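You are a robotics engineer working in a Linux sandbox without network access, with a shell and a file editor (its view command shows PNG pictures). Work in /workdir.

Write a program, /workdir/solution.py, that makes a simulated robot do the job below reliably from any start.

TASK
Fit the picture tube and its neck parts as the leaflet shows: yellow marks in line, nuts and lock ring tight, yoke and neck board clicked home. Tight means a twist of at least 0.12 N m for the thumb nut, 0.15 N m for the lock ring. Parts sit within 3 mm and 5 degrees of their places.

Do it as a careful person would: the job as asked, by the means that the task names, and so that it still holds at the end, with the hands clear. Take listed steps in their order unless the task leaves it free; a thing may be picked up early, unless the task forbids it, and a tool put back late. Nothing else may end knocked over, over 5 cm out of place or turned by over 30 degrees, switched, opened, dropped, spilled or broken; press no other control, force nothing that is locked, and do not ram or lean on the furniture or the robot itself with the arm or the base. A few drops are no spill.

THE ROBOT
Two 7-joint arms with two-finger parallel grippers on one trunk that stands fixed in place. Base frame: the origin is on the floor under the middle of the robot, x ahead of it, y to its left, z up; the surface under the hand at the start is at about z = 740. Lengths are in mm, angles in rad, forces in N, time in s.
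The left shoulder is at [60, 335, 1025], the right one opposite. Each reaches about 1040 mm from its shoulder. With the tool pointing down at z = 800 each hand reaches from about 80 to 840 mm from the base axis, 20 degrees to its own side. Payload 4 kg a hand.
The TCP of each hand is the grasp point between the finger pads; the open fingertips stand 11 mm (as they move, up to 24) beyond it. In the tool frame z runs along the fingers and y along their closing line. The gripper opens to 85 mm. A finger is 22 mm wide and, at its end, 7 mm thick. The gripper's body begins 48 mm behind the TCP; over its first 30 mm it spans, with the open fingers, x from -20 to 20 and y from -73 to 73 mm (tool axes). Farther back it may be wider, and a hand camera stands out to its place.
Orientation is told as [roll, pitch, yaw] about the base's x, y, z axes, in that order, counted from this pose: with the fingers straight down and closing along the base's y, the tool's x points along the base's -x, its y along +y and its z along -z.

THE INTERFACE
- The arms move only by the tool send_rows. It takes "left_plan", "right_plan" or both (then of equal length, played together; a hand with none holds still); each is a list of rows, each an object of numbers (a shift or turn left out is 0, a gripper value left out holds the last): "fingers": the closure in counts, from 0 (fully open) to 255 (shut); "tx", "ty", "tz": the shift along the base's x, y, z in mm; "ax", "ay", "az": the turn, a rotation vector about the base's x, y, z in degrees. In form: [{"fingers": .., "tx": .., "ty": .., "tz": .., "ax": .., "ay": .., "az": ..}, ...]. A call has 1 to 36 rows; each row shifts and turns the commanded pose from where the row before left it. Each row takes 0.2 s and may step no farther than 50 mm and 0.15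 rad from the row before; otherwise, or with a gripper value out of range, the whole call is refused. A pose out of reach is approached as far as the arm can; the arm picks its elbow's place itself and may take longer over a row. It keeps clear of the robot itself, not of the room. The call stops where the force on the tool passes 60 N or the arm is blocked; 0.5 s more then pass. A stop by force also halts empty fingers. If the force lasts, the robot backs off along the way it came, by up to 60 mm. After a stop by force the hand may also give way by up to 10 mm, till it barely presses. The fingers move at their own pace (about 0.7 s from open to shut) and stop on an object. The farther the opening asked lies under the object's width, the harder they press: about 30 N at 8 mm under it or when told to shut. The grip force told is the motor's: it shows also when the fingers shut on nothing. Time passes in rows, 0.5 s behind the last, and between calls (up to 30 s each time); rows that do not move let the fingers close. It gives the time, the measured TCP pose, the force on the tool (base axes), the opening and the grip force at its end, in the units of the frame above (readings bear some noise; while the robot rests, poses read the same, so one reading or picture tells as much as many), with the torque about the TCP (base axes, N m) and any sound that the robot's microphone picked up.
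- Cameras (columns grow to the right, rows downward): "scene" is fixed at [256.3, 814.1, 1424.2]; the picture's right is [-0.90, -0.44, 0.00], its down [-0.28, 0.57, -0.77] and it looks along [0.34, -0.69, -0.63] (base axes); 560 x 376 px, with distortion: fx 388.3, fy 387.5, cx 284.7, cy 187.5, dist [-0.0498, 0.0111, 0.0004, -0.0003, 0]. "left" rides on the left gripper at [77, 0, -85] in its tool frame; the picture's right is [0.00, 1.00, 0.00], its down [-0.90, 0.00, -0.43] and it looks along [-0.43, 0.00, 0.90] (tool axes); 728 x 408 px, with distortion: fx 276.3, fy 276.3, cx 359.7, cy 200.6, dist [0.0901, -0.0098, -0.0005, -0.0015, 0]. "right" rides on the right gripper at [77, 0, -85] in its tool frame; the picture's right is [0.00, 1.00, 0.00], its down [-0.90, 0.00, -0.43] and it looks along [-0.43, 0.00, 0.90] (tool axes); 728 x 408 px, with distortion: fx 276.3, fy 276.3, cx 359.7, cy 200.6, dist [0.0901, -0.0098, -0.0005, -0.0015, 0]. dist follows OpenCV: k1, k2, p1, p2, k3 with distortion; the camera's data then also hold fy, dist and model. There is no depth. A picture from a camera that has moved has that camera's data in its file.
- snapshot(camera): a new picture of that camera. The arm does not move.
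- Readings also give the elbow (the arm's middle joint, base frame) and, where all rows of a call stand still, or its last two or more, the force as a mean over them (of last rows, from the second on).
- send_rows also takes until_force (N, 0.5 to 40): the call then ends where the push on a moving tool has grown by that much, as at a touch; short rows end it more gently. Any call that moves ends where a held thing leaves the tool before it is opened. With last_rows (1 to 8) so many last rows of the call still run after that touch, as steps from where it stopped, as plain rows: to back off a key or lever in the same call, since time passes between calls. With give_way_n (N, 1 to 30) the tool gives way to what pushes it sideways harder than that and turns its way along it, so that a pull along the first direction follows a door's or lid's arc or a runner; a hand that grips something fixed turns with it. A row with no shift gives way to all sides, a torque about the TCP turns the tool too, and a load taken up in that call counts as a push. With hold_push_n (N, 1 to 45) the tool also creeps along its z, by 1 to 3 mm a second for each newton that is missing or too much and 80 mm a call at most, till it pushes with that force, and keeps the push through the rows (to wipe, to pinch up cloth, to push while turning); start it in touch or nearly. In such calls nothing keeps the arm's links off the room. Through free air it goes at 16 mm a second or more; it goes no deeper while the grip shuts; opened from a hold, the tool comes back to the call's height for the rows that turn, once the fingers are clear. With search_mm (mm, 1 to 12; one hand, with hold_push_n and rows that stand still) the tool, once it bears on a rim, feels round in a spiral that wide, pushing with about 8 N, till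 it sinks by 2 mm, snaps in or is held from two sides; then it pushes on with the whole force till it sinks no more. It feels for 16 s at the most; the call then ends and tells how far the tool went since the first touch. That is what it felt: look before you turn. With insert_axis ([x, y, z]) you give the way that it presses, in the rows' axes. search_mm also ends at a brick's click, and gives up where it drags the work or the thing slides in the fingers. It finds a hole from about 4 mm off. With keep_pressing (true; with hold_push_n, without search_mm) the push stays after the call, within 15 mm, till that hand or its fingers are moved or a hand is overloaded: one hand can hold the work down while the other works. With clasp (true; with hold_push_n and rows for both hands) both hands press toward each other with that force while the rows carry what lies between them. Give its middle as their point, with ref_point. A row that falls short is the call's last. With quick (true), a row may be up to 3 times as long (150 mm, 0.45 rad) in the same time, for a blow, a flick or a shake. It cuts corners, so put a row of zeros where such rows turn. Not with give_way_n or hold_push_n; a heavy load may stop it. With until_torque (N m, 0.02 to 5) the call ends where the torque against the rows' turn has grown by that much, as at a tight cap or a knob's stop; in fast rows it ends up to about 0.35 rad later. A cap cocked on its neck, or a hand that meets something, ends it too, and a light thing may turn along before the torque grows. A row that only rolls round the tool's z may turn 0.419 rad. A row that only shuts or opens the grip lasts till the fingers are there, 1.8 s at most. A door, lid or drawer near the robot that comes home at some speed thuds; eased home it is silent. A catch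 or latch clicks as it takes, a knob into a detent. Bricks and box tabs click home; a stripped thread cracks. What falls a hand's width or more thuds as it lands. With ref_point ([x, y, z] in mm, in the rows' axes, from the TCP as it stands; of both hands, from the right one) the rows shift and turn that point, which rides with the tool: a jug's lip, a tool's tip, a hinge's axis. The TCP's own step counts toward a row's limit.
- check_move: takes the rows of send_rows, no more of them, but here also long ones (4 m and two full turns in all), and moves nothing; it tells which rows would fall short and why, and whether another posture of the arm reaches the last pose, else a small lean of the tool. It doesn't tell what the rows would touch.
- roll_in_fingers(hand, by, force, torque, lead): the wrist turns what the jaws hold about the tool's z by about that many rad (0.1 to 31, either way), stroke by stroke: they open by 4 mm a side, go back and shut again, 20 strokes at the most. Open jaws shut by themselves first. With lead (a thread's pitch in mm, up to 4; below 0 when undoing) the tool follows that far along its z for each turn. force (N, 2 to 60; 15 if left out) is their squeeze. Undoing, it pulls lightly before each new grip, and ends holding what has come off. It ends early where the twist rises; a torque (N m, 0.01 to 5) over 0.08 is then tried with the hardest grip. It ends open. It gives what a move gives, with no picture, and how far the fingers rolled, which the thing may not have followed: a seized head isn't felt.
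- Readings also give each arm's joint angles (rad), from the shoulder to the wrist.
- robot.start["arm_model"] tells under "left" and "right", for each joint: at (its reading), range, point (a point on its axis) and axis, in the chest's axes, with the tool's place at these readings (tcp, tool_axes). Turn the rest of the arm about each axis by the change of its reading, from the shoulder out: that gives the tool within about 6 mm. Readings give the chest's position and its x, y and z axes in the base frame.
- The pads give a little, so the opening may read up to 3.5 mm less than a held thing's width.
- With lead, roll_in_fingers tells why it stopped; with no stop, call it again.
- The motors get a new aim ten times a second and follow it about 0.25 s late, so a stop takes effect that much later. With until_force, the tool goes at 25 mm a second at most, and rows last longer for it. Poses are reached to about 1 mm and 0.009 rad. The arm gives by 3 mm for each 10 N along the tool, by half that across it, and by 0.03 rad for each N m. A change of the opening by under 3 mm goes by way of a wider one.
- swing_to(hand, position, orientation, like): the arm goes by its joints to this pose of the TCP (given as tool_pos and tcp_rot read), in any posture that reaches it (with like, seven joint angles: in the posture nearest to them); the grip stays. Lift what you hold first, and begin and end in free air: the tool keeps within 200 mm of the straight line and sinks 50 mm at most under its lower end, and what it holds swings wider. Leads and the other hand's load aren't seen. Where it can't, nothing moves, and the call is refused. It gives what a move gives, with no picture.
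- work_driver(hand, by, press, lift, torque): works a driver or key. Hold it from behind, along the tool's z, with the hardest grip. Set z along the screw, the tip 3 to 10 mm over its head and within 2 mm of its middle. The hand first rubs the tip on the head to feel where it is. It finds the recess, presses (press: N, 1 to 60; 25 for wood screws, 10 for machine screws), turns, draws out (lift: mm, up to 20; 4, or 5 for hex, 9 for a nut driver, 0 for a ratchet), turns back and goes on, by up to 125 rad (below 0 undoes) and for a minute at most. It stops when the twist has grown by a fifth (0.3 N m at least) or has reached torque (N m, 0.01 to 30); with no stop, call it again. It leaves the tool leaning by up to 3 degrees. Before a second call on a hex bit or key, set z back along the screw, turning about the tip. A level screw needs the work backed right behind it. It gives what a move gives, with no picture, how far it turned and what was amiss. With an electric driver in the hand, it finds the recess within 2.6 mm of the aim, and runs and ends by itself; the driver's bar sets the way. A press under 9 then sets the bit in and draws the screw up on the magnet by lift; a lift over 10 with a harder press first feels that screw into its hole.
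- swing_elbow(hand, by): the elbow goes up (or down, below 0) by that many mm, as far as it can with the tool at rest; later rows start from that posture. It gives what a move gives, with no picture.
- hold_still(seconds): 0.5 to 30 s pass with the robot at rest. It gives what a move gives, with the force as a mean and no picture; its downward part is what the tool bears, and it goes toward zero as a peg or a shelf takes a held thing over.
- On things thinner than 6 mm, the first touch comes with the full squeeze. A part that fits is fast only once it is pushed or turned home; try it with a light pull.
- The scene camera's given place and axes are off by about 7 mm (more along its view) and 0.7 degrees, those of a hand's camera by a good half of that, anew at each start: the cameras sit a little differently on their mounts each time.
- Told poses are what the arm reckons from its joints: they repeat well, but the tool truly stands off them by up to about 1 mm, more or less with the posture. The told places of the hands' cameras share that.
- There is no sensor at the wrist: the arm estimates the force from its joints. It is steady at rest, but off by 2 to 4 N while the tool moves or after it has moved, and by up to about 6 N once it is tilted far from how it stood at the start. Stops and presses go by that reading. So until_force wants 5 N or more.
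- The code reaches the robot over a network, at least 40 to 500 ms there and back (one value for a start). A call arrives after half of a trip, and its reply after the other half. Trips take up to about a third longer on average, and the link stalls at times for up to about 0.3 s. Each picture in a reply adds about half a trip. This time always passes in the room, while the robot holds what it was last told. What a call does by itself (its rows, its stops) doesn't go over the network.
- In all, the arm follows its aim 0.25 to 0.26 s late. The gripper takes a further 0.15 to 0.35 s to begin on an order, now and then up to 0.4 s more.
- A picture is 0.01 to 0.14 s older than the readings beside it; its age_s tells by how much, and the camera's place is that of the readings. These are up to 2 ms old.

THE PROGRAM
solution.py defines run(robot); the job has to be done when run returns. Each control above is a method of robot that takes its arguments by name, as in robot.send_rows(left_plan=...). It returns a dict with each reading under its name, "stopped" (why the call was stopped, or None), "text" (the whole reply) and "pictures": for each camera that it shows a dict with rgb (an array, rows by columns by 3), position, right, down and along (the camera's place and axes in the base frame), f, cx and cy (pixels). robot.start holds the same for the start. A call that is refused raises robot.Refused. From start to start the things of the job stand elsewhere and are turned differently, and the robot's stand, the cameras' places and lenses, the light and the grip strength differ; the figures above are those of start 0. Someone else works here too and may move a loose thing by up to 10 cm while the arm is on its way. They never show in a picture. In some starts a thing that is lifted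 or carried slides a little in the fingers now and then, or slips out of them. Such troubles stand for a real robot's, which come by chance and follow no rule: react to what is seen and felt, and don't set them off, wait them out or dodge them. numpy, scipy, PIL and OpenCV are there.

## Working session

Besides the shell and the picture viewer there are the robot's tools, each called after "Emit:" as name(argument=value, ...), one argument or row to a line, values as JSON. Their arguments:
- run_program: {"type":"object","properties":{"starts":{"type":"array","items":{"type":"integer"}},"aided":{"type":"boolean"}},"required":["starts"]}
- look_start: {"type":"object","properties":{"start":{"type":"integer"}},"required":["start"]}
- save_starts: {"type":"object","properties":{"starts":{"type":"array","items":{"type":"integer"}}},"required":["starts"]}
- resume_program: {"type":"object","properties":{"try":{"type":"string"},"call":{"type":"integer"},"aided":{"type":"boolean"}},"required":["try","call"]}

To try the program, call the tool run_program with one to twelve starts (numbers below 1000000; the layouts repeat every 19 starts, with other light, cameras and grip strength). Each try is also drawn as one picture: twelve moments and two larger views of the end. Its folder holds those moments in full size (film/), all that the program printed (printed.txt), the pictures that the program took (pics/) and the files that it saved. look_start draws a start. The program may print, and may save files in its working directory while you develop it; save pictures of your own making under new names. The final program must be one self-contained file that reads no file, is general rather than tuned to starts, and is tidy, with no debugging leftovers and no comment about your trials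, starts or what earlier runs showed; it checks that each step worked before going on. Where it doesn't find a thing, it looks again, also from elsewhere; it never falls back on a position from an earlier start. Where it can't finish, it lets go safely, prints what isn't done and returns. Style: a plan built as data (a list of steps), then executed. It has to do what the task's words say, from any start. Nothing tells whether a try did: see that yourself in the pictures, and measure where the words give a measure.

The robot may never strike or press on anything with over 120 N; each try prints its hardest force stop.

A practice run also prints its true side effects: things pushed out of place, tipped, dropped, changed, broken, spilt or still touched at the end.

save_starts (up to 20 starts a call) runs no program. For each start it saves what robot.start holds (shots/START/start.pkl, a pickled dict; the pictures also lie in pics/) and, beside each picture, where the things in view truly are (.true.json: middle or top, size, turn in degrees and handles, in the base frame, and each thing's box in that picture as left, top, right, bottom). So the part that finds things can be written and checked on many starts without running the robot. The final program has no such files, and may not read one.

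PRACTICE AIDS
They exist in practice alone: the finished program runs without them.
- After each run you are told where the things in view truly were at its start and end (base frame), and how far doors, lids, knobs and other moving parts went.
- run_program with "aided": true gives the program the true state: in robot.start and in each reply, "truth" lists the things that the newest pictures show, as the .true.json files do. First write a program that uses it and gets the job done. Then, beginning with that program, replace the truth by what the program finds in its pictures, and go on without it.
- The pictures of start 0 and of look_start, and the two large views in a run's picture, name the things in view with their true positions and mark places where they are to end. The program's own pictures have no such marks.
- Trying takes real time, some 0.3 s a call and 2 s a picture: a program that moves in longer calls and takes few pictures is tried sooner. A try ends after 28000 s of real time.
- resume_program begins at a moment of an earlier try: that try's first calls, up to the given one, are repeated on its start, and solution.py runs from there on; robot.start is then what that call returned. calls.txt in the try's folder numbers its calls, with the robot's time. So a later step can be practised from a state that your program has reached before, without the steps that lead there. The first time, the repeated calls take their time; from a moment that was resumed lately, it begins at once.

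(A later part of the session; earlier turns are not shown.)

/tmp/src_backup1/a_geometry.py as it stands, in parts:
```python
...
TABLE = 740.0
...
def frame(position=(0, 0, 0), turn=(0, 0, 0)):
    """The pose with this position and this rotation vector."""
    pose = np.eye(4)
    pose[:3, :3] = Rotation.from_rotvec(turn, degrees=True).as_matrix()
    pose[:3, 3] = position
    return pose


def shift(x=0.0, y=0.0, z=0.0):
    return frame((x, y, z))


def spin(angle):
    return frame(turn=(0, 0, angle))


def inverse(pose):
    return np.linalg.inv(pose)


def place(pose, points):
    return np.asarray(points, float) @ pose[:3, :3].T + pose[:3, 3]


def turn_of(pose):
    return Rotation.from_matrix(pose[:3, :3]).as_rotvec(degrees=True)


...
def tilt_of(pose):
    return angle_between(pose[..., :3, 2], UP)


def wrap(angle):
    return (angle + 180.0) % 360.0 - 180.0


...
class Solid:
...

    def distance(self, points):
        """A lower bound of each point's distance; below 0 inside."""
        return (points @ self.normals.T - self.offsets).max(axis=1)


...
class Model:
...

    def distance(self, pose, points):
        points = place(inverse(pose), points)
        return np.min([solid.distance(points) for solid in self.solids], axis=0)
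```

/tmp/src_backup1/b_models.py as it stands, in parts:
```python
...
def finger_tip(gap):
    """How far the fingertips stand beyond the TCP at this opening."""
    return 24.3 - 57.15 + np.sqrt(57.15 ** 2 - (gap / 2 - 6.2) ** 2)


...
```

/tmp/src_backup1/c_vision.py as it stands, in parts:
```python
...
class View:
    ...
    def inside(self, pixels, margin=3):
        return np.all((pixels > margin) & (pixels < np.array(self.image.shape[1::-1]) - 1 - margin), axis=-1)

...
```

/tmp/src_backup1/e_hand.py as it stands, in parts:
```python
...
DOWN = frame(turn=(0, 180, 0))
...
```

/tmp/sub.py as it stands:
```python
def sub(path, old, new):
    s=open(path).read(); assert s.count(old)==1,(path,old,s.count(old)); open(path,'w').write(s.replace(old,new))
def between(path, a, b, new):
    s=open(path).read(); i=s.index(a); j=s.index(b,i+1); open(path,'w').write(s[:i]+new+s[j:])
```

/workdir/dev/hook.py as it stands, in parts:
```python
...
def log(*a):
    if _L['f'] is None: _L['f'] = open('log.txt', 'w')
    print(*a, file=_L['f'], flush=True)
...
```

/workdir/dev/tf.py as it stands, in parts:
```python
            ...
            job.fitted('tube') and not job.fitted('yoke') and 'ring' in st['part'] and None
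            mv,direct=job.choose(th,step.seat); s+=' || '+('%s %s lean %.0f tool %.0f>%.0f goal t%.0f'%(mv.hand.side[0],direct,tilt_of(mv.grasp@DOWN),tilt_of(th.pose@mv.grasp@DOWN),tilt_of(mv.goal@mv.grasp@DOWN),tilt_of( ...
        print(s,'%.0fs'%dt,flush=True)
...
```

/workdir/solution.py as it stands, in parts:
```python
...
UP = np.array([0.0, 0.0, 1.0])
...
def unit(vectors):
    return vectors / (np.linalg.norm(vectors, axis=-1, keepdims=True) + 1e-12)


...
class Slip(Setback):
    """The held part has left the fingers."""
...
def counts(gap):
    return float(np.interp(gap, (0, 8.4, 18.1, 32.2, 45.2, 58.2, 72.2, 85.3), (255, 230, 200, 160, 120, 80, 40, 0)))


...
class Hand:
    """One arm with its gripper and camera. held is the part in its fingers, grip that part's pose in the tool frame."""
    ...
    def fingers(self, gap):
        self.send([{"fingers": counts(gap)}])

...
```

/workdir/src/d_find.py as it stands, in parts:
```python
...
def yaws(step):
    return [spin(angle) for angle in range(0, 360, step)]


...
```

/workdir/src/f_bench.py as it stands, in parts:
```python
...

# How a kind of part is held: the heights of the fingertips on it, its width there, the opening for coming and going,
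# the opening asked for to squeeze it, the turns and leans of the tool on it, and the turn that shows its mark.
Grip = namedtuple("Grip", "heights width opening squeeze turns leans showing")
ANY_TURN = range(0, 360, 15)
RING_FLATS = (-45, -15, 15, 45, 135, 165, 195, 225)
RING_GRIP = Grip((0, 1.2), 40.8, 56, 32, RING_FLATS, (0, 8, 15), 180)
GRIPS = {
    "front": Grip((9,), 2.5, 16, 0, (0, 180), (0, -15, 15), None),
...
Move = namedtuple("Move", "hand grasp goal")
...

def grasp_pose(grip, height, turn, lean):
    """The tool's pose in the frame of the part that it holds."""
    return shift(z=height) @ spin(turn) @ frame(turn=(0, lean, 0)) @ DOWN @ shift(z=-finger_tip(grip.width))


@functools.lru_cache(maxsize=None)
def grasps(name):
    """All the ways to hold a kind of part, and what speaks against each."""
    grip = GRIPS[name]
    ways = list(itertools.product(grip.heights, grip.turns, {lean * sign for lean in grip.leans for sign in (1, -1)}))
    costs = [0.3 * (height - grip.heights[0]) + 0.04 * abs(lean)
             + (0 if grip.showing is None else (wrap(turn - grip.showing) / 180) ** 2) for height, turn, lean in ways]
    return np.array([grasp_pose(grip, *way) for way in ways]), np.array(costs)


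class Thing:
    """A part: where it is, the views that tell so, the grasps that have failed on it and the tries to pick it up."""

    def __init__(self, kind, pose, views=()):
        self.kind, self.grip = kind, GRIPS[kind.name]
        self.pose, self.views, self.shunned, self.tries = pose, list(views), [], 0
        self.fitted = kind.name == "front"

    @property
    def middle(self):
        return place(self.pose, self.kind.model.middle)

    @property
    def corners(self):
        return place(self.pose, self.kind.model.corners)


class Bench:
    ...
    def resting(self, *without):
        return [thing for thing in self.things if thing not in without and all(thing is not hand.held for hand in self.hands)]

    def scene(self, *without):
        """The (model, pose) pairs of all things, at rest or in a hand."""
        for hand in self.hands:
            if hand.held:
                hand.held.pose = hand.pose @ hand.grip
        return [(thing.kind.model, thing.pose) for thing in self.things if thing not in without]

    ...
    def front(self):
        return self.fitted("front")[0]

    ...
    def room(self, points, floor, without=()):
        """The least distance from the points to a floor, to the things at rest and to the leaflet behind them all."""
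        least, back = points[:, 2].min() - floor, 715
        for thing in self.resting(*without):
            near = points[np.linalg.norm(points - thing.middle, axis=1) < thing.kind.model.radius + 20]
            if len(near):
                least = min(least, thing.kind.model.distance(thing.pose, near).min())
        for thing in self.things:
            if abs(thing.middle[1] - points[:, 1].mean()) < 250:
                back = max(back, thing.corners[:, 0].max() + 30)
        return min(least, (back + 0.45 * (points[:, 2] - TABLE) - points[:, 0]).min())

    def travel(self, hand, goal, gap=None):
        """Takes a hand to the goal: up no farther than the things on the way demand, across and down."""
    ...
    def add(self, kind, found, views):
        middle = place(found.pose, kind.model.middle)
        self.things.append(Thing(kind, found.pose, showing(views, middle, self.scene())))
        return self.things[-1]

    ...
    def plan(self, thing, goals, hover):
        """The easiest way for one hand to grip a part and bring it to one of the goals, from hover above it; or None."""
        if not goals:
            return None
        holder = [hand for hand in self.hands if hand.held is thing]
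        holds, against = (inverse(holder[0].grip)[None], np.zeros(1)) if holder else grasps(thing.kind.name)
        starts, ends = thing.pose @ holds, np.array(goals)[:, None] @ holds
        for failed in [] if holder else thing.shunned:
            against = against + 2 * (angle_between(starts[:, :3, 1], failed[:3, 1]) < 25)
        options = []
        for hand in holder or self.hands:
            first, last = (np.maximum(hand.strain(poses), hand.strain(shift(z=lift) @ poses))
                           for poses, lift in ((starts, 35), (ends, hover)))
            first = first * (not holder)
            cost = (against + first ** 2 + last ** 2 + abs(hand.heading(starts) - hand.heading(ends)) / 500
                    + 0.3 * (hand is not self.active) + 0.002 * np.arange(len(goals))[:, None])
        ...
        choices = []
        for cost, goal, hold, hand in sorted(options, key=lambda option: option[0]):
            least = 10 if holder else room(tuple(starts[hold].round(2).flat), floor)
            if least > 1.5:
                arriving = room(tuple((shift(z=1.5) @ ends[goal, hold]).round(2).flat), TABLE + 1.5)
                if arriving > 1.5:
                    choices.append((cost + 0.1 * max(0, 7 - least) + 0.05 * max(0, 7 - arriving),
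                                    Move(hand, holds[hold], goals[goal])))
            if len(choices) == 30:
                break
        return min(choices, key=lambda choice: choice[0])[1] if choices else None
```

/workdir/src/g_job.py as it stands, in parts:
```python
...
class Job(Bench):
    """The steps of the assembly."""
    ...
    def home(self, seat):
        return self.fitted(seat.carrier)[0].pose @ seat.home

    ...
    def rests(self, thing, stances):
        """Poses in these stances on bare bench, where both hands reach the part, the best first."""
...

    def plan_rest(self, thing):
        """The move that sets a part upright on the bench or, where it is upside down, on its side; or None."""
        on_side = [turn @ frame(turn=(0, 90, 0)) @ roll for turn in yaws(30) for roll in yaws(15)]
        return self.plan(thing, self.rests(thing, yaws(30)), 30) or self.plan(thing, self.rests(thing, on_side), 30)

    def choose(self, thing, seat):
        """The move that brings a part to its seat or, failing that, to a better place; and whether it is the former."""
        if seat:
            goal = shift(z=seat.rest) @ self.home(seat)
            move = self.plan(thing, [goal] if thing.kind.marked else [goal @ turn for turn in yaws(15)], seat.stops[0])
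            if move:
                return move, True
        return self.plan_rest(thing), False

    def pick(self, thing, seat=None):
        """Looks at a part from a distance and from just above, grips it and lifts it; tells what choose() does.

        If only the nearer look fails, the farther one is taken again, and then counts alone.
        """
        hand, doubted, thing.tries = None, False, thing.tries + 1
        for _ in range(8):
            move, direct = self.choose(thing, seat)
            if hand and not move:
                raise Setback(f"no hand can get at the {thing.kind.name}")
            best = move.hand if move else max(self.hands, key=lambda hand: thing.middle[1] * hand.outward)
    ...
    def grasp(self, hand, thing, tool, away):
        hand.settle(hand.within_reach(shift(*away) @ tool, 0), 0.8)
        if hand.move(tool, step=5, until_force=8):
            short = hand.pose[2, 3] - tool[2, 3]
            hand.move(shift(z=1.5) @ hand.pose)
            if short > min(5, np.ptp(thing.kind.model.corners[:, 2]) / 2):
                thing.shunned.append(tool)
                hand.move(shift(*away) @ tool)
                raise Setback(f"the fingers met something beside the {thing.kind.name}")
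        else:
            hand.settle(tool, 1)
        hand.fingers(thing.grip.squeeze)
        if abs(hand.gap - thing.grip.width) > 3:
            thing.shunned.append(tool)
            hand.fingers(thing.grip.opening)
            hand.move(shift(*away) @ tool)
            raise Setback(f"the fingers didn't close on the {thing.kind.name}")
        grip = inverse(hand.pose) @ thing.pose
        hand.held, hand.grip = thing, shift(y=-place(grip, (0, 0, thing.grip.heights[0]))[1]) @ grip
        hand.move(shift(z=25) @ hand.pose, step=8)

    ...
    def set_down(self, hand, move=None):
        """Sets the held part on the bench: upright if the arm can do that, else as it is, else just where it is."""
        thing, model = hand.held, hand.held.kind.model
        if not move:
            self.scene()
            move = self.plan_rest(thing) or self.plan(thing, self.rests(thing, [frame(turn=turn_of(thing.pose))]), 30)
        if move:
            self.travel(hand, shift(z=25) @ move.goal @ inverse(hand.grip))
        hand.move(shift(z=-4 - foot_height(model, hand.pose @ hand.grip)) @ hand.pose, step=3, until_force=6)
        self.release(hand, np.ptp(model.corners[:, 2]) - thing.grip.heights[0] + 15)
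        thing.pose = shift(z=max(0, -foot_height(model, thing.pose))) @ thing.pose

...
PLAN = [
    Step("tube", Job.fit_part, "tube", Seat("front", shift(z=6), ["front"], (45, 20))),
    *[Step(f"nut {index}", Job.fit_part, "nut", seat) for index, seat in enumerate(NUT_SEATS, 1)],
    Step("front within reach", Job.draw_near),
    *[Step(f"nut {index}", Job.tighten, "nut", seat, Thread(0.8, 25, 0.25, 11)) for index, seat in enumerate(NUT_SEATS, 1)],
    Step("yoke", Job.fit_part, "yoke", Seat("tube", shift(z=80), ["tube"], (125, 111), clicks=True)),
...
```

View /workdir/dev/v.png

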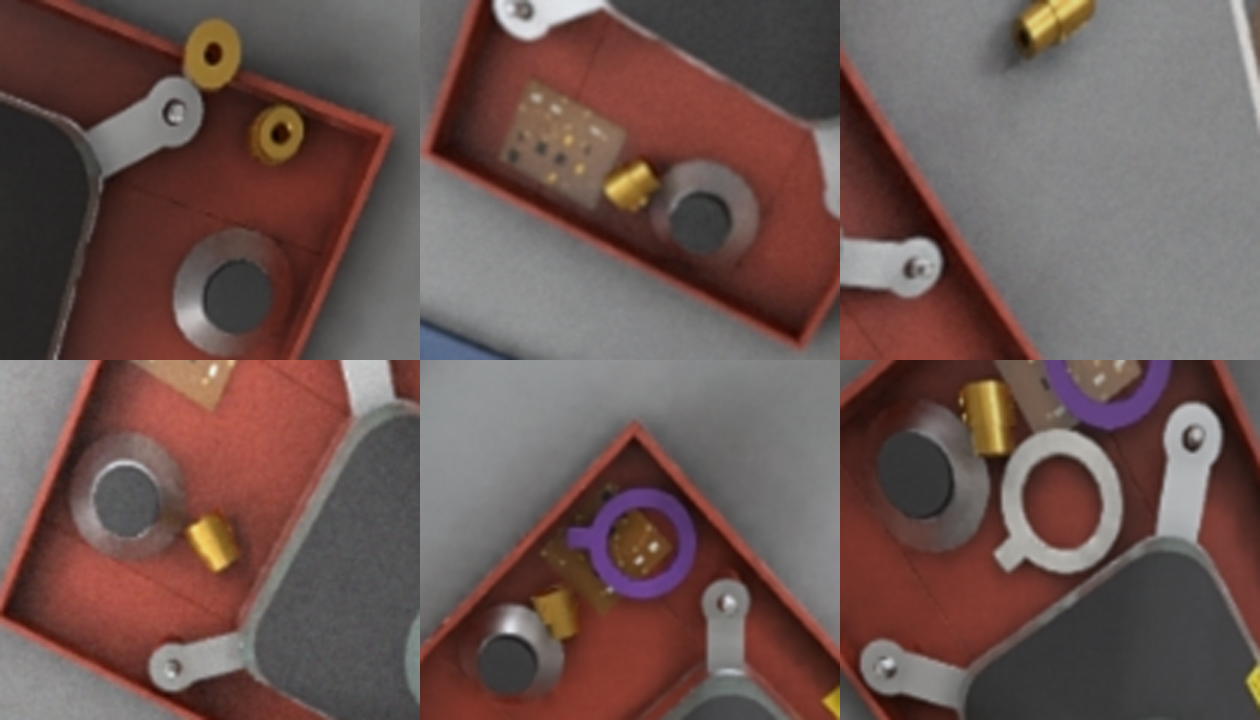

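```bash
cd /workdir; cat > /tmp/e2.py <<'EOF'
exec(open('/tmp/sub.py').read())
sub('src/a_geometry.py', '''    def distance(self, points):
        """A lower bound of each point's distance; below 0 inside."""
        return (points @ self.normals.T - self.offsets).max(axis=1)
''', '''    def distance(self, points, hollow=False, faces=slice(None)):
        """A lower bound of each point's distance; below 0 inside. The bore is filled unless hollow is asked for."""
        outside = (points @ self.normals[faces].T - self.offsets[faces]).max(axis=1)
        return np.maximum(outside, -self.bore.distance(points, faces=slice(-2))) if hollow and self.bore else outside
''')
sub('src/a_geometry.py', '''    def distance(self, pose, points):
        points = place(inverse(pose), points)
        return np.min([solid.distance(points) for solid in self.solids], axis=0)''', '''    def distance(self, pose, points, hollow=False):
        points = place(inverse(pose), points)
        return np.min([solid.distance(points, hollow) for solid in self.solids], axis=0)''')
sub('src/f_bench.py', "thing.kind.model.distance(thing.pose, near).min()", "thing.kind.model.distance(thing.pose, near, hollow=True).min()")
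between('src/f_bench.py', '# How a kind of part is held', 'ANY_TURN =', '''# How a kind of part is held: the heights of the fingertips on it, its width there, the opening for coming and going,
# the opening asked for to squeeze it, the turns and leans of the tool on it, the turn that shows its mark, and the
# tool's offsets from the part's axis. PINCHES serve only to get a fallen part out of a tight corner.
Grip = namedtuple("Grip", "heights width opening squeeze turns leans showing offsets", defaults=(None, ((0, 0, 0),)))
''')
between('src/f_bench.py', 'GRIPS = {', 'Move = ', '''RING_PINCH = Grip((0.5, 1.5), 11.3, 20, 0, ANY_TURN, (0, 15), offsets=((0, 14.3, 0), (0, -14.3, 0)))
GRIPS = {
    "front": Grip((9,), 2.5, 16, 0, (0, 180), (0, -15, 15)),
    "tube": Grip((126,), 22.4, 50, 0, ANY_TURN, (0, 8, 16, 24), 90),
    "nut": Grip((9,), 16, 34, 0, ANY_TURN, (0, 12, 24, 35, 55, 125, 140)),
    "yoke": Grip((46, 54), 27.5, 50, 0, ANY_TURN, (0, 8, 16, 24, 45, 57), 90),
    "purple ring": RING_GRIP, "white ring": RING_GRIP, "green ring": RING_GRIP,
    "lock ring": Grip((3.5, 8), 38.7, 56, 0, ANY_TURN, (0, 8, 15, 45)),
    "neck board": Grip((16, 18.5, 22), 17.7, 34, 0, (90, 270), (0, 8, 15, 24, 45), 90),
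}
PINCHES = {
    "nut": Grip((9,), 15, 23, 0, ANY_TURN, (0, 75, 90, 105, 180), offsets=((0, 0, 3), (6, 0, 3), (-6, 0, 3))),
    "yoke": Grip((56,), 27.5, 42, 0, ANY_TURN, (75, 90, 105), offsets=((0, 0, 6),)),
    "purple ring": RING_PINCH, "white ring": RING_PINCH, "green ring": RING_PINCH,
    "lock ring": RING_PINCH._replace(heights=(6,), width=10.5),
}
''')
between('src/f_bench.py', 'def grasp_pose(', 'class Thing:', '''def grasp_pose(grip, height, turn, lean, offset=(0, 0, 0)):
    """The tool's pose in the frame of the part that it holds."""
    tips = shift(z=height) @ spin(turn) @ frame(turn=(0, lean, 0)) @ DOWN @ shift(*offset)
    return tips @ shift(z=-finger_tip(grip.width))


@functools.lru_cache(maxsize=None)
def grasps(grip):
    """All the ways to hold a part with a grip, and what speaks against each."""
    leans = {lean * sign for lean in grip.leans for sign in (1, -1)}
    ways = list(itertools.product(grip.heights, grip.turns, leans, grip.offsets))
    costs = [0.3 * (height - grip.heights[0]) + 0.04 * min(abs(lean), 55) + 0.05 * abs(offset[0])
             + (0 if grip.showing is None else (wrap(turn - grip.showing) / 180) ** 2)
             for height, turn, lean, offset in ways]
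    return np.array([grasp_pose(grip, *way) for way in ways]), np.array(costs)


''')
sub('src/f_bench.py', "grasps(thing.kind.name)", "grasps(thing.grip)")
sub('src/f_bench.py', '''        for failed in [] if holder else thing.shunned:''', '''        against = against + np.maximum(np.maximum(tilt_of(starts @ DOWN), tilt_of(ends @ DOWN)) - 55, 0) / 10
        for failed in [] if holder else thing.shunned:''')
between('src/f_bench.py', '        @functools.lru_cache(maxsize=None)\n        def room(pose, floor)', '            if len(choices) == 30', '''        @functools.lru_cache(maxsize=None)
        def room(pose, floor):
            pose = np.reshape(pose, (4, 4))
            spare = place(pose, tips)[:, 2].min() - floor
            return self.room(place(shift(z=1.5) @ pose, body), floor - 10) if spare > 0.5 else spare

        choices = []
        for cost, goal, hold, hand in sorted(options, key=lambda option: option[0]):
            least = 10 if holder else room(tuple(starts[hold].round(2).flat), floor)
            if least > 1.5:
                arriving = room(tuple(ends[goal, hold].round(2).flat), TABLE)
                if arriving > 1.5:
                    choices.append((cost + 0.1 * max(0, 7 - least) + 0.05 * max(0, 7 - arriving),
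                                    Move(hand, holds[hold], goals[goal])))
''')
between('src/g_job.py', '    def plan_rest(self, thing):', '    def pick(self', '''    def plan_rest(self, thing):
        """The move that sets a part on the bench: upright, else on its side, else tilted as it is; or None."""
        on_side = [turn @ frame(turn=(0, 90, 0)) @ roll for turn in yaws(30) for roll in yaws(30)]
        as_it_is = [turn @ frame(turn=turn_of(thing.pose)) for turn in yaws(30)]
        moves = (self.plan(thing, self.rests(thing, stances), 30) for stances in (yaws(30), on_side, as_it_is))
        return next(filter(None, moves), None)

    def choose(self, thing, seat):
        """The move that brings a part to its seat or, failing that, to a better place; and whether it is the former."""
        name, free = thing.kind.name, thing in self.resting()
        if free:
            thing.grip = GRIPS[name]
        if seat and thing.grip is GRIPS[name]:
            goal = shift(z=seat.rest) @ self.home(seat)
            move = self.plan(thing, [goal] if thing.kind.marked else [goal @ turn for turn in yaws(15)], seat.stops[0])
            if move:
                return move, True
        move = self.plan_rest(thing)
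        if not move and free and name in PINCHES:
            thing.grip = PINCHES[name]
            move = self.plan_rest(thing)
        return move, False

''')
sub('src/g_job.py', '''        grip = inverse(hand.pose) @ thing.pose
        hand.held, hand.grip = thing, shift(y=-place(grip, (0, 0, thing.grip.heights[0]))[1]) @ grip
''', '''        aside = place(inverse(hand.pose) @ tool, (0, 0, finger_tip(thing.grip.width)))[1]
        hand.held, hand.grip = thing, shift(y=-aside) @ inverse(hand.pose) @ thing.pose
''')
sub('src/g_job.py', '''        """Sets the held part on the bench: upright if the arm can do that, else as it is, else just where it is."""''', '''        """Sets the held part on a free place of the bench or, if the arm can reach none, just where it is."""''')
sub('src/g_job.py', '''            move = self.plan_rest(thing) or self.plan(thing, self.rests(thing, [frame(turn=turn_of(thing.pose))]), 30)''', '''            move = self.plan_rest(thing)''')
sub('dev/tf.py', "goal t%.0f'%(", "goal t%.0f w%.0f'%(")
sub('dev/tf.py', "tilt_of(mv.goal)) if mv", "tilt_of(mv.goal),th.grip.width) if mv")
EOF
python3 /tmp/e2.py; (python3 dev/tf.py nut 0 5 6 10 13 15 17 > /tmp/nut.txt 2>&1 &  sleep 1; python3 dev/tf.py ring 9 10 14 > /tmp/ring.txt 2>&1; python3 dev/tf.py board >> /tmp/ring.txt 2>&1;  python3 dev/tf.py yoke >> /tmp/ring.txt 2>&1; wait); cat /tmp/nut.txt /tmp/ring.txt
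```

```text
 0 38 nut         true [597 180 749] t180 | sc 0.94 c0.94 e1.00 tilt 180 err [-1.2 -0.8  0. ] n1 || l False lean 125 tool 55>35 goal t90 w16 1s 1s
 5 40 nut         true [667 -46 753] t180 | sc 0.91 c0.94 e0.95 tilt 0 err [-29.7  19.3  -0.2] n1 || l True lean 55 tool 55>55 goal t0 w16 1s 1s
 6 42 nut         true [513 -66 751] t90 | sc 0.76 c0.85 e0.80 tilt 90 err [-1.3 -0.8 -1.2] n3 || l False lean 90 tool 0>0 goal t90 w15 3s 2s
10 43 nut         true [389  51 749] t180 | sc 0.90 c0.92 e0.96 tilt 180 err [ 1.  -0.1  0. ] n1 || r False lean 125 tool 55>35 goal t90 w16 1s 1s
13 45 nut         true [509  71 751] t90 | sc 0.83 c0.88 e0.88 tilt 90 err [-152.   -63.9   -2.8] n1 || l False lean 55 tool 35>55 goal t0 w16 0s 1s
15 46 nut         true [518  12 751] t90 | sc 0.68 c0.77 e0.76 tilt 101 err [-0.1 -0.8  0.3] n2 || r False lean 90 tool 11>0 goal t90 w15 3s 10s
17 46 nut         true [506 144 747] t90 | sc 0.84 c0.91 e0.85 tilt 90 err [0.1 0.1 1.2] n1 || l False lean 125 tool 35>35 goal t90 w16 1s 1s
 9 42 purple ring true [473 -65 748] t176 | sc 0.98 c0.99 e0.99 tilt 0 err [ 0.1 -0.3 -0.3] n1 || l False lean 0 tool 0>0 goal t0 w11 1s 1s
10 42 white ring  true [510 -35 747] t178 | sc 0.99 c0.99 e1.00 tilt 0 err [ 0.1  0.2 -0.9] n1 || l False lean 0 tool 0>0 goal t0 w11 1s 1s
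14 43 white ring  true [ 430 -205  748] t19 | sc 0.98 c0.98 e1.00 tilt 14 err [ 0.4 -0.9 -1.5] n1 || r True lean 0 tool 14>0 goal t0 w41 0s 1s
 0 38 neck board  true [ 693 -386  756] t137 | sc 0.89 c0.94 e0.91 tilt 136 err [0.6 0.5 5.8] n1 || NO MOVE 0s 2s
 1 40 neck board  true [ 657 -272  762] t0 | sc 0.94 c0.96 e0.97 tilt 0 err [ 1.  -0.5 -0.5] n1 || r True lean 0 tool 0>0 goal t0 w18 0s 1s
 2 42 neck board  true [ 567 -340  762] t0 | sc 0.95 c0.96 e0.97 tilt 0 err [-0.4  0.2 -0.8] n1 || r True lean 0 tool 0>0 goal t0 w18 0s 1s
 3 43 neck board  true [ 545 -440  754] t0 | sc 0.96 c0.97 e0.98 tilt 0 err [ 1.1 -0.5 -0.1] n1 || r True lean 0 tool 0>0 goal t0 w18 0s 1s
 4 45 neck board  true [ 427 -414  754] t0 | sc 0.93 c0.95 e0.95 tilt 0 err [-0.1  0.8 -0.1] n2 || r True lean 0 tool 0>0 goal t0 w18 0s 1s
 5 46 neck board  true [ 445 -355  754] t0 | sc 0.87 c0.89 e0.95 tilt 0 err [-0.4 -0.8 -0.1] n2 || r True lean 8 tool 8>9 goal t1 w18 0s 1s
 0 38 yoke        true [772 -43 777] t0 | sc 0.92 c0.93 e0.99 tilt 0 err [ 0.2  0.7 -0.2] n2 || r True lean 24 tool 24>24 goal t0 w28 0s 1s
 1 40 yoke        true [ 533 -419  765] t96 | sc 0.64 c0.75 e0.69 tilt 96 err [ 1.1 -0.6  1. ] n1 || r True lean 57 tool 44>57 goal t0 w28 1s 14s
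 2 42 yoke        true [ 633 -187  765] t109 | sc 0.89 c0.91 e0.96 tilt 109 err [-1.  -0.7  2.1] n1 || l False lean 57 tool 53>57 goal t0 w28 0s 5s
 3 43 yoke        true [ 564 -215  771] t88 | sc 0.88 c0.91 e0.93 tilt 87 err [ 0.6 -0.1  0.1] n1 || r True lean 45 tool 51>45 goal t0 w28 0s 5s
 4 45 yoke        true [ 743 -202  762] t103 | sc 0.78 c0.80 e0.95 tilt 103 err [-0.4  1.3  0. ] n1 || r False lean 105 tool 23>33 goal t90 w28 2s 5s
 5 46 yoke        true [ 639 -293  785] t0 | sc 0.78 c0.84 e0.86 tilt 0 err [-0.1 -0.7 -0.6] n1 || r True lean 8 tool 8>9 goal t1 w28 0s 9s
```

View /workdir/dev/v.png

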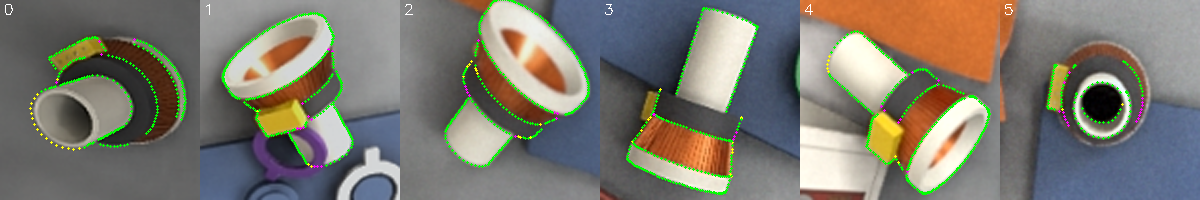

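```bash
cd /workdir; cat > /tmp/e3.py <<'EOF'
exec(open('/tmp/sub.py').read())
sub('src/f_bench.py', '''    "lock ring": RING_PINCH._replace(heights=(6,), width=10.5),
''', '''    "lock ring": RING_PINCH._replace(heights=(6,), width=10.5),
    "neck board": Grip((12.4,), 50, 62, 0, (0, 90, 180, 270), (75, 90, 105), offsets=((0, 0, 0), (0, 0, -8))),
''')
sub('src/g_job.py', '''        on_side = [turn @ frame(turn=(0, 90, 0)) @ roll for turn in yaws(30) for roll in yaws(30)]
''', '''        tilt, rolls = (50, yaws(90)) if thing.kind.name == "neck board" else (90, yaws(30))
        on_side = [turn @ frame(turn=(0, tilt, 0)) @ roll for turn in yaws(30) for roll in rolls]
''')
EOF
python3 /tmp/e3.py; python3 dev/tf.py board 0
cat > dev/chaos.py <<'EOF'
# ---- development: every part is let go once on its way
_rng = np.random.default_rng(int(time.time() * 1000) % 100000)
_send = Hand.send
_arm = {'on': False, 'done': set(), 'step': None}
PLAN[:] = [s for s in PLAN if s.action is Job.fit_part]
def _dropping(self, rows, **o):
    if _arm['on'] and self.held and len(rows) > 3 and 'until_force' not in o:
        k = int(_rng.integers(1, min(len(rows), 14))); _arm['on'] = False
        rows = [dict(r) for r in rows[:k + 3]]
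        for r in rows[k:]: r['fingers'] = counts(self.held.grip.opening + 10)
        th, self.held = self.held, None
        _send(self, rows, **o); self.held = th
        log('DROP natural', th.kind.name, k)
        raise Slip('injected at row %d' % k)
    return _send(self, rows, **o)
Hand.send = _dropping
_put = Job.put
def _chaos(self, hand, seat, goal):
    th = hand.held; label = _arm['step'].label
    if label in _arm['done'] or label in ('tube', 'nut 4', 'white ring 2', 'green ring 2'): return _put(self, hand, seat, goal)
    _arm['done'].add(label)
    def let_go(pose):
        self.travel(hand, pose @ inverse(hand.grip)); hand.held = None; hand.fingers(th.grip.opening); hand.held = th
        log('DROP placed', label); raise Slip('injected')
    stance = frame(turn=turn_of(goal))
    if label in ('nut 1', 'purple ring 1', 'lock ring'):
        at = place(self.front.pose, (_rng.uniform(98, 118), _rng.uniform(-30, 20), 60)); let_go(shift(*at) @ stance)
    if label == 'white ring 1':
        let_go(shift(z=seat.stops[0]) @ goal)
    if label in ('neck board', 'yoke'):
        self.scene(); p = self.rests(th, [stance])[0]
        tool = shift(z=75) @ p @ inverse(hand.grip); out = unit((tool[:3, 3] - hand.shoulder) * (1, 1, 0))
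        tool = shift(*tool[:3, 3]) @ frame(turn=np.cross(out, UP) * 72) @ frame(turn=turn_of(tool))
        let_go(tool @ hand.grip)
    _arm['on'] = True
    try: return _put(self, hand, seat, goal)
    finally: _arm['on'] = False
Job.put = _chaos
_perform2 = Job.perform
def _p2(self, step, *a, **k):
    _arm['step'] = step; return _perform2(self, step, *a, **k) or step.label != 'tube'
Job.perform = _p2
EOF
python3 dev/build.py dev/hook.py dev/chaos.py; python3 -m py_compile solution.py
```

```text
 0 38 neck board  true [ 693 -386  756] t137 | sc 0.89 c0.94 e0.91 tilt 136 err [0.6 0.5 5.8] n1 || r False lean 105 tool 31>55 goal t50 w50 1s 2s
```

Emit:
run_program(
  starts=[4,7],
  aided=true,
)

```text
start 4: the program ran to its end; ended at 574 s after 406 calls; force stops 0; side effects: crt nut is still touched; picture: runs/023_start4/film.png
truly, at the start (base frame, mm): television front middle [520.0, 30.0, 760.0], turned -89.0 degrees; picture tube middle [572.0, 307.0, 846.0], turned -78.0 degrees; purple magnet ring middle [387.0, -216.0, 758.0], turned 83.0 degrees; purple magnet ring middle [451.0, -312.0, 758.0], turned -97.0 degrees; white magnet ring middle [326.0, -220.0, 758.0], turned 95.0 degrees; white magnet ring middle [392.0, -315.0, 758.0], turned -85.0 degrees; green magnet ring middle [333.0, -319.0, 758.0], turned -73.0 degrees; green magnet ring middle [445.0, -213.0, 758.0], turned 107.0 degrees; thumb nut middle [321.0, 295.0, 749.0], turned 8.0 degrees; thumb nut middle [367.0, 124.0, 749.0], turned -51.0 degrees; thumb nut middle [392.0, 30.0, 749.0], turned 24.0 degrees; thumb nut middle [420.0, 210.0, 757.0], turned -32.0 degrees; deflection yoke middle [546.0, -216.0, 785.0], turned -14.0 degrees; lock ring middle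 [652.0, -46.0, 746.0], turned 42.0 degrees; neck board middle [581.0, -337.0, 762.0], turned 28.0 degrees; ring board middle [459.0, -262.0, 749.0], turned -87.0 degrees
truly, at the end (base frame, mm): television front middle [521.0, 30.0, 760.0], turned -89.0 degrees; picture tube middle [520.0, 56.0, 839.0], turned -89.0 degrees; purple magnet ring middle [387.0, -216.0, 758.0], turned 83.0 degrees; purple magnet ring middle [451.0, -312.0, 758.0], turned -97.0 degrees; white magnet ring middle [392.0, -315.0, 758.0], turned -85.0 degrees; green magnet ring middle [445.0, -213.0, 758.0], turned 107.0 degrees; thumb nut middle [321.0, 295.0, 749.0], turned 8.0 degrees; thumb nut middle [586.0, -24.0, 782.0], turned -81.0 degrees; thumb nut middle [434.0, 367.0, 1052.0], turned -113.0 degrees; deflection yoke middle [546.0, -216.0, 785.0], turned -14.0 degrees; lock ring middle [652.0, -46.0, 746.0], turned 42.0 degrees; neck board middle [581.0, -337.0, 762.0], turned 28.0 degrees; tube board middle [487.0, 292.0, 747.0], turned -96.0 degrees; red loom middle [570.0, -536.0, 743.0]; red plug middle [547.0, -618.0, 745.0], turned -85.0 degrees; red plug middle [593.0, -618.0, 745.0], turned -95.0 degrees
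he left hand can't get to its place
purple ring 1: the left hand can't get to its place
purple ring 1: the left hand can't get to its place
purple ring 1: the left hand can't get to its place
purple ring 1: the left hand can't get to its place
purple ring 1: the left hand can't get to its place
purple ring 1: the left hand can't get to its place
purple ring 2: the left hand can't get to its place
purple ring 2: the left hand can't get to its place
purple ring 2: the left hand can't get to its place
purple ring 2: the left hand can't get to its place
purple ring 2: the left hand can't get to its place
purple ring 2: the left hand can't get to its place
white ring 1: the left hand can't get to its place
white ring 1: the left hand can't get to its place
white ring 1: the left hand can't get to its place
white ring 1: the left hand can't get to its place
white ring 1: the left hand can't get to its place
white ring 1: the left hand can't get to its place
white ring 2: the left hand can't get to its place
white ring 2: the left hand can't get to its place
white ring 2: the left hand can't get to its place
white ring 2: the left hand can't get to its place
white ring 2: the left hand can't get to its place
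white ring 2: the left hand can't get to its place
green ring 1: the left hand can't get to its place
green ring 1: the left hand can't get to its place
green ring 1: the left hand can't get to its place
green ring 1: the left hand can't get to its place
green ring 1: the left hand can't get to its place
green ring 1: the left hand can't get to its place
green ring 2: the left hand can't get to its place
green ring 2: the left hand can't get to its place
green ring 2: the left hand can't get to its place
green ring 2: the left hand can't get to its place
green ring 2: the left hand can't get to its place
green ring 2: the left hand can't get to its place
lock ring: the left hand can't get to its place
lock ring: the left hand can't get to its place
lock ring: the left hand can't get to its place
lock ring: the left hand can't get to its place
lock ring: the left hand can't get to its place
lock ring: the left hand can't get to its place
neck board: the left hand can't get to its place
neck board: the left hand can't get to its place
neck board: the left hand can't get to its place
neck board: the left hand can't get to its place
neck board: the left hand can't get to its place
neck board: the left hand can't get to its place
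Done.
calls 406 time 574.0 cpu 77

start 7: the program ran to its end; ended at 1294 s after 704 calls; force stops 0; side effects: red loom was pushed out of place; picture: runs/023_start7/film.png
truly, at the start (base frame, mm): television front middle [495.0, 4.0, 760.0], turned 100.0 degrees; picture tube middle [596.0, 375.0, 843.0], turned 84.0 degrees; purple magnet ring middle [441.0, -206.0, 758.0], turned 80.0 degrees; purple magnet ring middle [499.0, -304.0, 758.0], turned -100.0 degrees; white magnet ring middle [380.0, -206.0, 758.0], turned 92.0 degrees; white magnet ring middle [440.0, -304.0, 758.0], turned -88.0 degrees; green magnet ring middle [381.0, -304.0, 758.0], turned -76.0 degrees; green magnet ring middle [499.0, -206.0, 758.0], turned 104.0 degrees; thumb nut middle [364.0, -1.0, 749.0], turned -41.0 degrees; thumb nut middle [665.0, 198.0, 757.0], turned 32.0 degrees; thumb nut middle [446.0, 443.0, 749.0], turned -179.0 degrees; thumb nut middle [487.0, 258.0, 757.0], turned 0.0 degrees; deflection yoke middle [685.0, -157.0, 781.0], turned -171.0 degrees; lock ring middle [563.0, -378.0, 746.0], turned 9.0 degrees; neck board middle [428.0, -413.0, 754.0], turned 80.0 degrees; tube board middle [527.0, 278.0, 747.0], turned -90.0 degrees
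truly, at the end (base frame, mm): television front middle [418.0, -303.0, 760.0], turned 91.0 degrees; picture tube middle [418.0, -330.0, 839.0], turned 91.0 degrees; purple magnet ring middle [437.0, -229.0, 747.0], turned 115.0 degrees; purple magnet ring middle [412.0, -414.0, 756.0], turned -37.0 degrees; white magnet ring middle [336.0, -469.0, 758.0], turned 92.0 degrees; green magnet ring middle [418.0, -334.0, 868.0], turned -85.0 degrees; green magnet ring middle [455.0, -469.0, 758.0], turned 105.0 degrees; thumb nut middle [353.0, -249.0, 782.0], turned 128.0 degrees; thumb nut middle [619.0, 167.0, 747.0], turned 56.0 degrees; thumb nut middle [481.0, -248.0, 782.0], turned 116.0 degrees; thumb nut middle [483.0, -408.0, 782.0], turned -157.0 degrees; deflection yoke middle [418.0, -330.0, 863.0], turned 91.0 degrees; lock ring middle [427.0, -237.0, 754.0], turned 58.0 degrees; neck board middle [426.0, -622.0, 754.0], turned 138.0 degrees; ring board middle [466.0, -518.0, 749.0], turned -89.0 degrees; red plug middle [605.0, -654.0, 745.0], turned 10.0 degrees
t 4: the right hand can't get to its place
yoke: the right hand can't get to its place
purple ring 1: injected
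purple ring 1: the right hand can't get to its place
purple ring 1: the right hand can't get to its place
purple ring 1: the right hand can't get to its place
purple ring 1: the purple ring isn't where it was
purple ring 1: the right hand can't get to its place
purple ring 2: no hand can get at the purple ring
purple ring 2: the right hand can't get to its place
purple ring 2: the right hand can't get to its place
purple ring 2: the right hand can't get to its place
purple ring 2: the right hand can't get to its place
purple ring 2: the right hand can't get to its place
white ring 1: the right hand can't get to its place
white ring 1: injected
white ring 1: the right hand can't get to its place
white ring 1: the right hand can't get to its place
white ring 1: the right hand can't get to its place
white ring 1: the right hand can't get to its place
white ring 2: the right hand can't get to its place
white ring 2: the right hand can't get to its place
white ring 2: the right hand can't get to its place
white ring 2: the right hand can't get to its place
white ring 2: the right hand can't get to its place
white ring 2: the right hand can't get to its place
green ring 1: the right hand can't get to its place
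green ring 1: injected at row 8
green ring 1: the green ring slipped from the fingers
green ring 1: the green ring slipped from the fingers
green ring 1: the green ring can't be brought to its seat
green ring 1: the green ring can't be brought to its seat
green ring 2: the right hand can't get to its place
green ring 2: the right hand can't get to its place
green ring 2: the right hand can't get to its place
green ring 2: the right hand can't get to its place
green ring 2: the right hand can't get to its place
green ring 2: the right hand can't get to its place
lock ring: injected
lock ring: the right hand can't get to its place
lock ring: the right hand can't get to its place
lock ring: the right hand can't get to its place
lock ring: the right hand can't get to its place
lock ring: the right hand can't get to its place
neck board: the neck board isn't where it was
neck board: the right hand can't get to its place
neck board: the right hand can't get to its place
neck board: the right hand can't get to its place
neck board: the right hand can't get to its place
neck board: the right hand can't get to its place
Done.
calls 704 time 1294.3 cpu 206
```

```bash
cd /workdir; grep -v '^   #' runs/023_start4/log.txt | cut -c1-190 | sed -n 1,200p | grep -v "^      " | head -90
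```

```text
   survey 
STEP tube fit_part #30 t59
   choose left direct=True lean 0 heading 75>93 strain 0.00 0.00 cpu0.3
   sight @33 tube [571.5 308.  844.6] y-78.4 t0.0 | err [-0.5  1.  -1.4] dy-0 truetilt 0 foot 754.0 moved [0.4 0. ] 0.80(c0.83 e0.94) 0.62(c0.86 e0.45) cpu0.9
   choose left direct=True lean 0 heading 75>93 strain 0.00 0.00 cpu0.2
   sight @35 tube [571.5 307.9 844.8] y-78.3 t0.0 | err [-0.5  0.9 -1.2] dy-0 truetilt 0 foot 754.0 moved [0.2 0. ] 0.45(c0.79 e0.15) 0.66(c0.89 e0.48) 0.41(c0.73 e0.13) 0.52(c0.73 e0.42) cp
   grasp
   put
   check_held @40 tube [518.8  52.4 881.9] y-88.9 t0.3 | err [-0.2  1.4 -2.1] dy0 truetilt 0 foot 791.0 change [-0.8 -0.9  0.3] [-0.2  0.1  0.1] 0.81(c0.91 e0.79) 0.46(c0.72 e0.27) 0.44(c0.7
   check_work @40 front [520.2  31.  758.7] y-88.8 t0.1 | err [ 0.2  1.  -1.3] dy0 truetilt 0 foot 740.0 change [0.6 2.4 0.4] [ 0.1 -0.1  0.1] e0.89 n158 cpu0.1
   check_held @43 tube [519.9  57.3 857.3] y-88.9 t0.3 | err [-0.1  1.3 -0.7] dy0 truetilt 0 foot 765.0 change [-0.1  0.7  0.4] [ 0.2 -0.1 -0. ] 0.82(c0.93 e0.76) 0.42(c0.67 e0.25) 0.42(c0.7
   check_work @43 front [520.2  30.9 758.5] y-88.8 t0.0 | err [ 0.2  0.9 -1.5] dy0 truetilt 0 foot 740.0 change [-0.  -0.1 -0.3] [-0.1  0.1  0. ] e0.86 n200 cpu0.1
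   check_work @48 front [520.3  31.1 759. ] y-88.9 t0.1 | err [ 0.3  1.1 -1. ] dy0 truetilt 0 foot 740.0 change [0.2 0.2 0.5] [-0.1 -0.1 -0.1] e0.70 n256 cpu0.1
   check_seated @48 tube [520.   56.1 837.6] y-88.9 t0.1 | err [-0.   1.1 -1.4] dy0 truetilt 0 foot 746.0 0.81(c0.94 e0.74) 0.39(c0.63 e0.25) 0.38(c0.62 e0.23) off [ 0.1 11.2] turned 0.0 cpu
STEP nut 1 fit_part #48 t113
   choose left direct=True lean 0 heading 163>155 strain 0.04 0.00 cpu0.4
   sight @50 nut [392.2  29.6 749.7] y-0.0 t0.0 | err [ 0.2 -0.4  0.7] dy-0 truetilt 0 foot 740.0 moved [1.3 0. ] 0.84(c0.90 e0.86) 0.82(c0.90 e0.83) 0.59(c0.84 e0.40) 0.70(c0.84 e0.65) cpu0
   choose left direct=True lean 0 heading 193>185 strain 0.04 0.00 cpu0.3
   sight @52 nut [392.2  30.4 749. ] y-0.0 t0.0 | err [0.2 0.4 0. ] dy-0 truetilt 0 foot 740.0 moved [1. 0.] 0.96(c0.98 e0.97) 0.96(c0.97 e0.97) 0.65(c0.88 e0.48) 0.70(c0.80 e0.74) cpu0.7
   grasp
DROP placed nut 1
   seek
   choose None cpu3.5
   sight @65 nut [495.4 -22.4 759.4] y-69.7 t134.7 | err [-0.6  3.6  8.4] dy-0 truetilt 90 foot 741.0 moved [ 22.9 133.3] 0.59(c0.84 e0.40) 0.58(c0.82 e0.40) 0.58(c0.77 e0.50) 0.56(c0.76 e0.
   choose right direct=False lean 90 heading 95>131 strain 0.70 0.00 cpu3.0
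   sight @67 nut [379.1  99.5 754.6] y116.4 t82.6 | err [ 12.1 -24.5   5.6] dy0 truetilt 0 foot 740.0 moved [154.7 174.5] 0.60(c0.83 e0.43) 0.74(c0.85 e0.76) 0.45(c0.50 e0.80) 0.35(c0.46 e0.
   choose right direct=True lean 35 heading 224>258 strain 0.47 0.11 cpu0.4
   sight NOTSEEN @69 nut [379.1  99.5 754.6] y116.4 t82.6 | err [ 12.1 -24.5   5.6] dy0 truetilt 0 foot 740.0 moved [0. 0.] 0.39(c0.62 e0.26) 0.39(c0.67 e0.17) 0.40(c0.65 e0.24) 0.38(c0.61 e
   choose right direct=True lean 35 heading 224>258 strain 0.47 0.11 cpu0.4
   sight NOTSEEN @71 nut [379.1  99.5 754.6] y116.4 t82.6 | err [ 12.1 -24.5   5.6] dy0 truetilt 0 foot 740.0 moved [0. 0.] 0.42(c0.64 e0.32) 0.34(c0.55 e0.22) 0.33(c0.51 e0.30) 0.34(c0.54 e
   choose right direct=True lean 0 heading 139>136 strain 0.00 0.00 cpu0.2
   sight @73 nut [367.9 124.2 750. ] y-0.0 t0.0 | err [0.9 0.2 1. ] dy0 truetilt 0 foot 740.0 moved [1.1 0. ] 0.88(c0.92 e0.91) 0.86(c0.90 e0.91) 0.59(c0.85 e0.40) 0.68(c0.81 e0.67) cpu0.7
   choose right direct=True lean 0 heading 139>136 strain 0.00 0.00 cpu0.2
   sight @75 nut [367.  123.2 749. ] y0.0 t0.0 | err [-0.  -0.8  0. ] dy0 truetilt 0 foot 740.0 moved [1.7 0. ] 0.92(c0.93 e0.97) 0.61(c0.88 e0.39) 0.92(c0.93 e0.97) 0.64(c0.75 e0.69) cpu0.5
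   grasp
   put
   check_held @83 nut [586.  -23.5 808.9] y-29.0 t0.6 | err [-0.  -0.5 -0.1] dy0 truetilt 0 foot 800.0 change [ 0.1 -0.8 -0.1] [-0.1 -0.4  0. ] 0.96(c0.96 e1.00) cpu0.1
   check_work @83 front [519.8  29.  759.4] y-88.9 t0.2 | err [-0.2 -1.  -0.6] dy0 truetilt 0 foot 740.0 change [-0.6 -2.1  0.3] [-0.1  0.1  0.1] e0.86 n192 cpu0.1
   check_held @86 nut [586.1 -24.1 794.6] y-29.0 t0.1 | err [ 0.1 -1.1 -0.4] dy0 truetilt 1 foot 786.0 change [ 0.6 -0.1 -0.1] [ 0.1 -0.   0. ] 0.96(c0.96 e1.00) cpu0.1
   check_work @86 front [520.3  29.  759.4] y-88.8 t0.2 | err [ 0.3 -1.  -0.6] dy0 truetilt 0 foot 740.0 change [ 0.5 -0.  -0. ] [-0. -0.  0.] e0.97 n175 cpu0.1
   check_work @93 front [520.1  28.7 759.4] y-88.8 t0.2 | err [-0.9 -1.3 -0.6] dy0 truetilt 0 foot 740.0 change [-0.2 -0.3 -0. ] [0.  0.  0.1] e0.89 n192 cpu0.1
   check_seated @93 nut [585.4 -25.  781.8] y-28.8 t0.2 | err [-0.6 -1.  -0.2] dy0 truetilt 0 foot 773.0 0.95(c0.97 e0.96) off [0.2 0.3] turned 0.0 cpu0.2
STEP nut 2 fit_part #93 t227
   choose right direct=True lean 0 heading 274>267 strain 0.00 0.00 cpu0.2
   sight @95 nut [419.5 208.6 756.8] y0.0 t0.0 | err [-0.5 -1.4 -0.2] dy0 truetilt 0 foot 748.0 moved [1.7 0. ] 0.91(c0.95 e0.92) 0.91(c0.95 e0.91) 0.68(c0.90 e0.51) 0.75(c0.82 e0.82) cpu0.8
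   choose right direct=True lean 0 heading 289>282 strain 0.00 0.00 cpu0.2
   sight @97 nut [419.3 208.7 756.6] y-0.0 t0.0 | err [-0.7 -1.3 -0.4] dy0 truetilt 0 foot 748.0 moved [0.3 0. ] 0.96(c0.97 e0.97) 0.93(c0.97 e0.93) 0.61(c0.88 e0.38) 0.79(c0.91 e0.73) cpu0.
   grasp
   put
DROP natural nut 3
   put SETBACK injected at row 3 @102  (np.float64(0.9731543624161074), 149)
   seek
   choose left direct=True lean 0 heading 113>118 strain 0.21 0.00 cpu0.3
   sight @109 nut [443.3 169.5 749. ] y14.7 t180.0 | err [0.3 0.5 0. ] dy-0 truetilt 180 foot 740.0 moved [ 17.9 180. ] 0.86(c0.95 e0.82) 0.69(c0.92 e0.50) 0.69(c0.92 e0.51) 0.62(c0.86 e0.44
   choose left direct=False lean 140 heading 263>297 strain 0.45 0.81 cpu0.9
   sight @111 nut [443.6 169.4 749. ] y-35.8 t180.0 | err [0.6 0.4 0. ] dy-0 truetilt 180 foot 740.0 moved [0.3 0. ] 0.76(c0.95 e0.60) 0.67(c0.90 e0.49) 0.70(c0.91 e0.55) 0.68(c0.90 e0.51) c
   grasp
   set_down
   set_down SETBACK the left hand can't get to its place @118  (np.float64(0.9171974522292994), 157)
   set_down
   set_down SETBACK the left hand can't get to its place @122  (np.float64(0.9171974522292994), 157)
   choose left direct=False lean 140 heading 299>298 strain 0.82 0.80 cpu0.1
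   set_down
   set_down SETBACK the left hand can't get to its place @126  (np.float64(0.9171974522292994), 157)
   set_down
   set_down SETBACK the left hand can't get to its place @130  (np.float64(0.9171974522292994), 157)
   choose left direct=False lean 140 heading 299>298 strain 0.82 0.80 cpu0.1
   set_down
   set_down SETBACK the left hand can't get to its place @134  (np.float64(0.9171974522292994), 157)
STEP nut 3 fit_part #134 t303
   choose left direct=False lean 140 heading 299>298 strain 0.82 0.80 cpu0.1
   set_down
   set_down SETBACK the left hand can't get to its place @138  (np.float64(0.9171974522292994), 157)
   choose left direct=False lean 140 heading 299>298 strain 0.82 0.80 cpu0.1
   set_down
   set_down SETBACK the left hand can't get to its place @142  (np.float64(0.9171974522292994), 157)
   set_down
   set_down SETBACK the left hand can't get to its place @146  (np.float64(0.9171974522292994), 157)
   choose left direct=False lean 140 heading 299>298 strain 0.82 0.80 cpu0.1
   set_down
   set_down SETBACK the left hand can't get to its place @150  (np.float64(0.9171974522292994), 157)
   set_down
   set_down SETBACK the left hand can't get to its place @154  (np.float64(0.9171974522292994), 157)
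   choose left direct=False lean 140 heading 299>298 strain 0.82 0.80 cpu0.1
   set_down
   set_down SETBACK the left hand can't get to its place @158  (np.float64(0.9171974522292994), 157)
STEP nut 4 fit_part #158 t326
   choose left direct=False lean 140 heading 299>298 strain 0.82 0.80 cpu0.1
   set_down
   set_down SETBACK the left hand can't get to its place @162  (np.float64(0.9171974522292994), 157)
```

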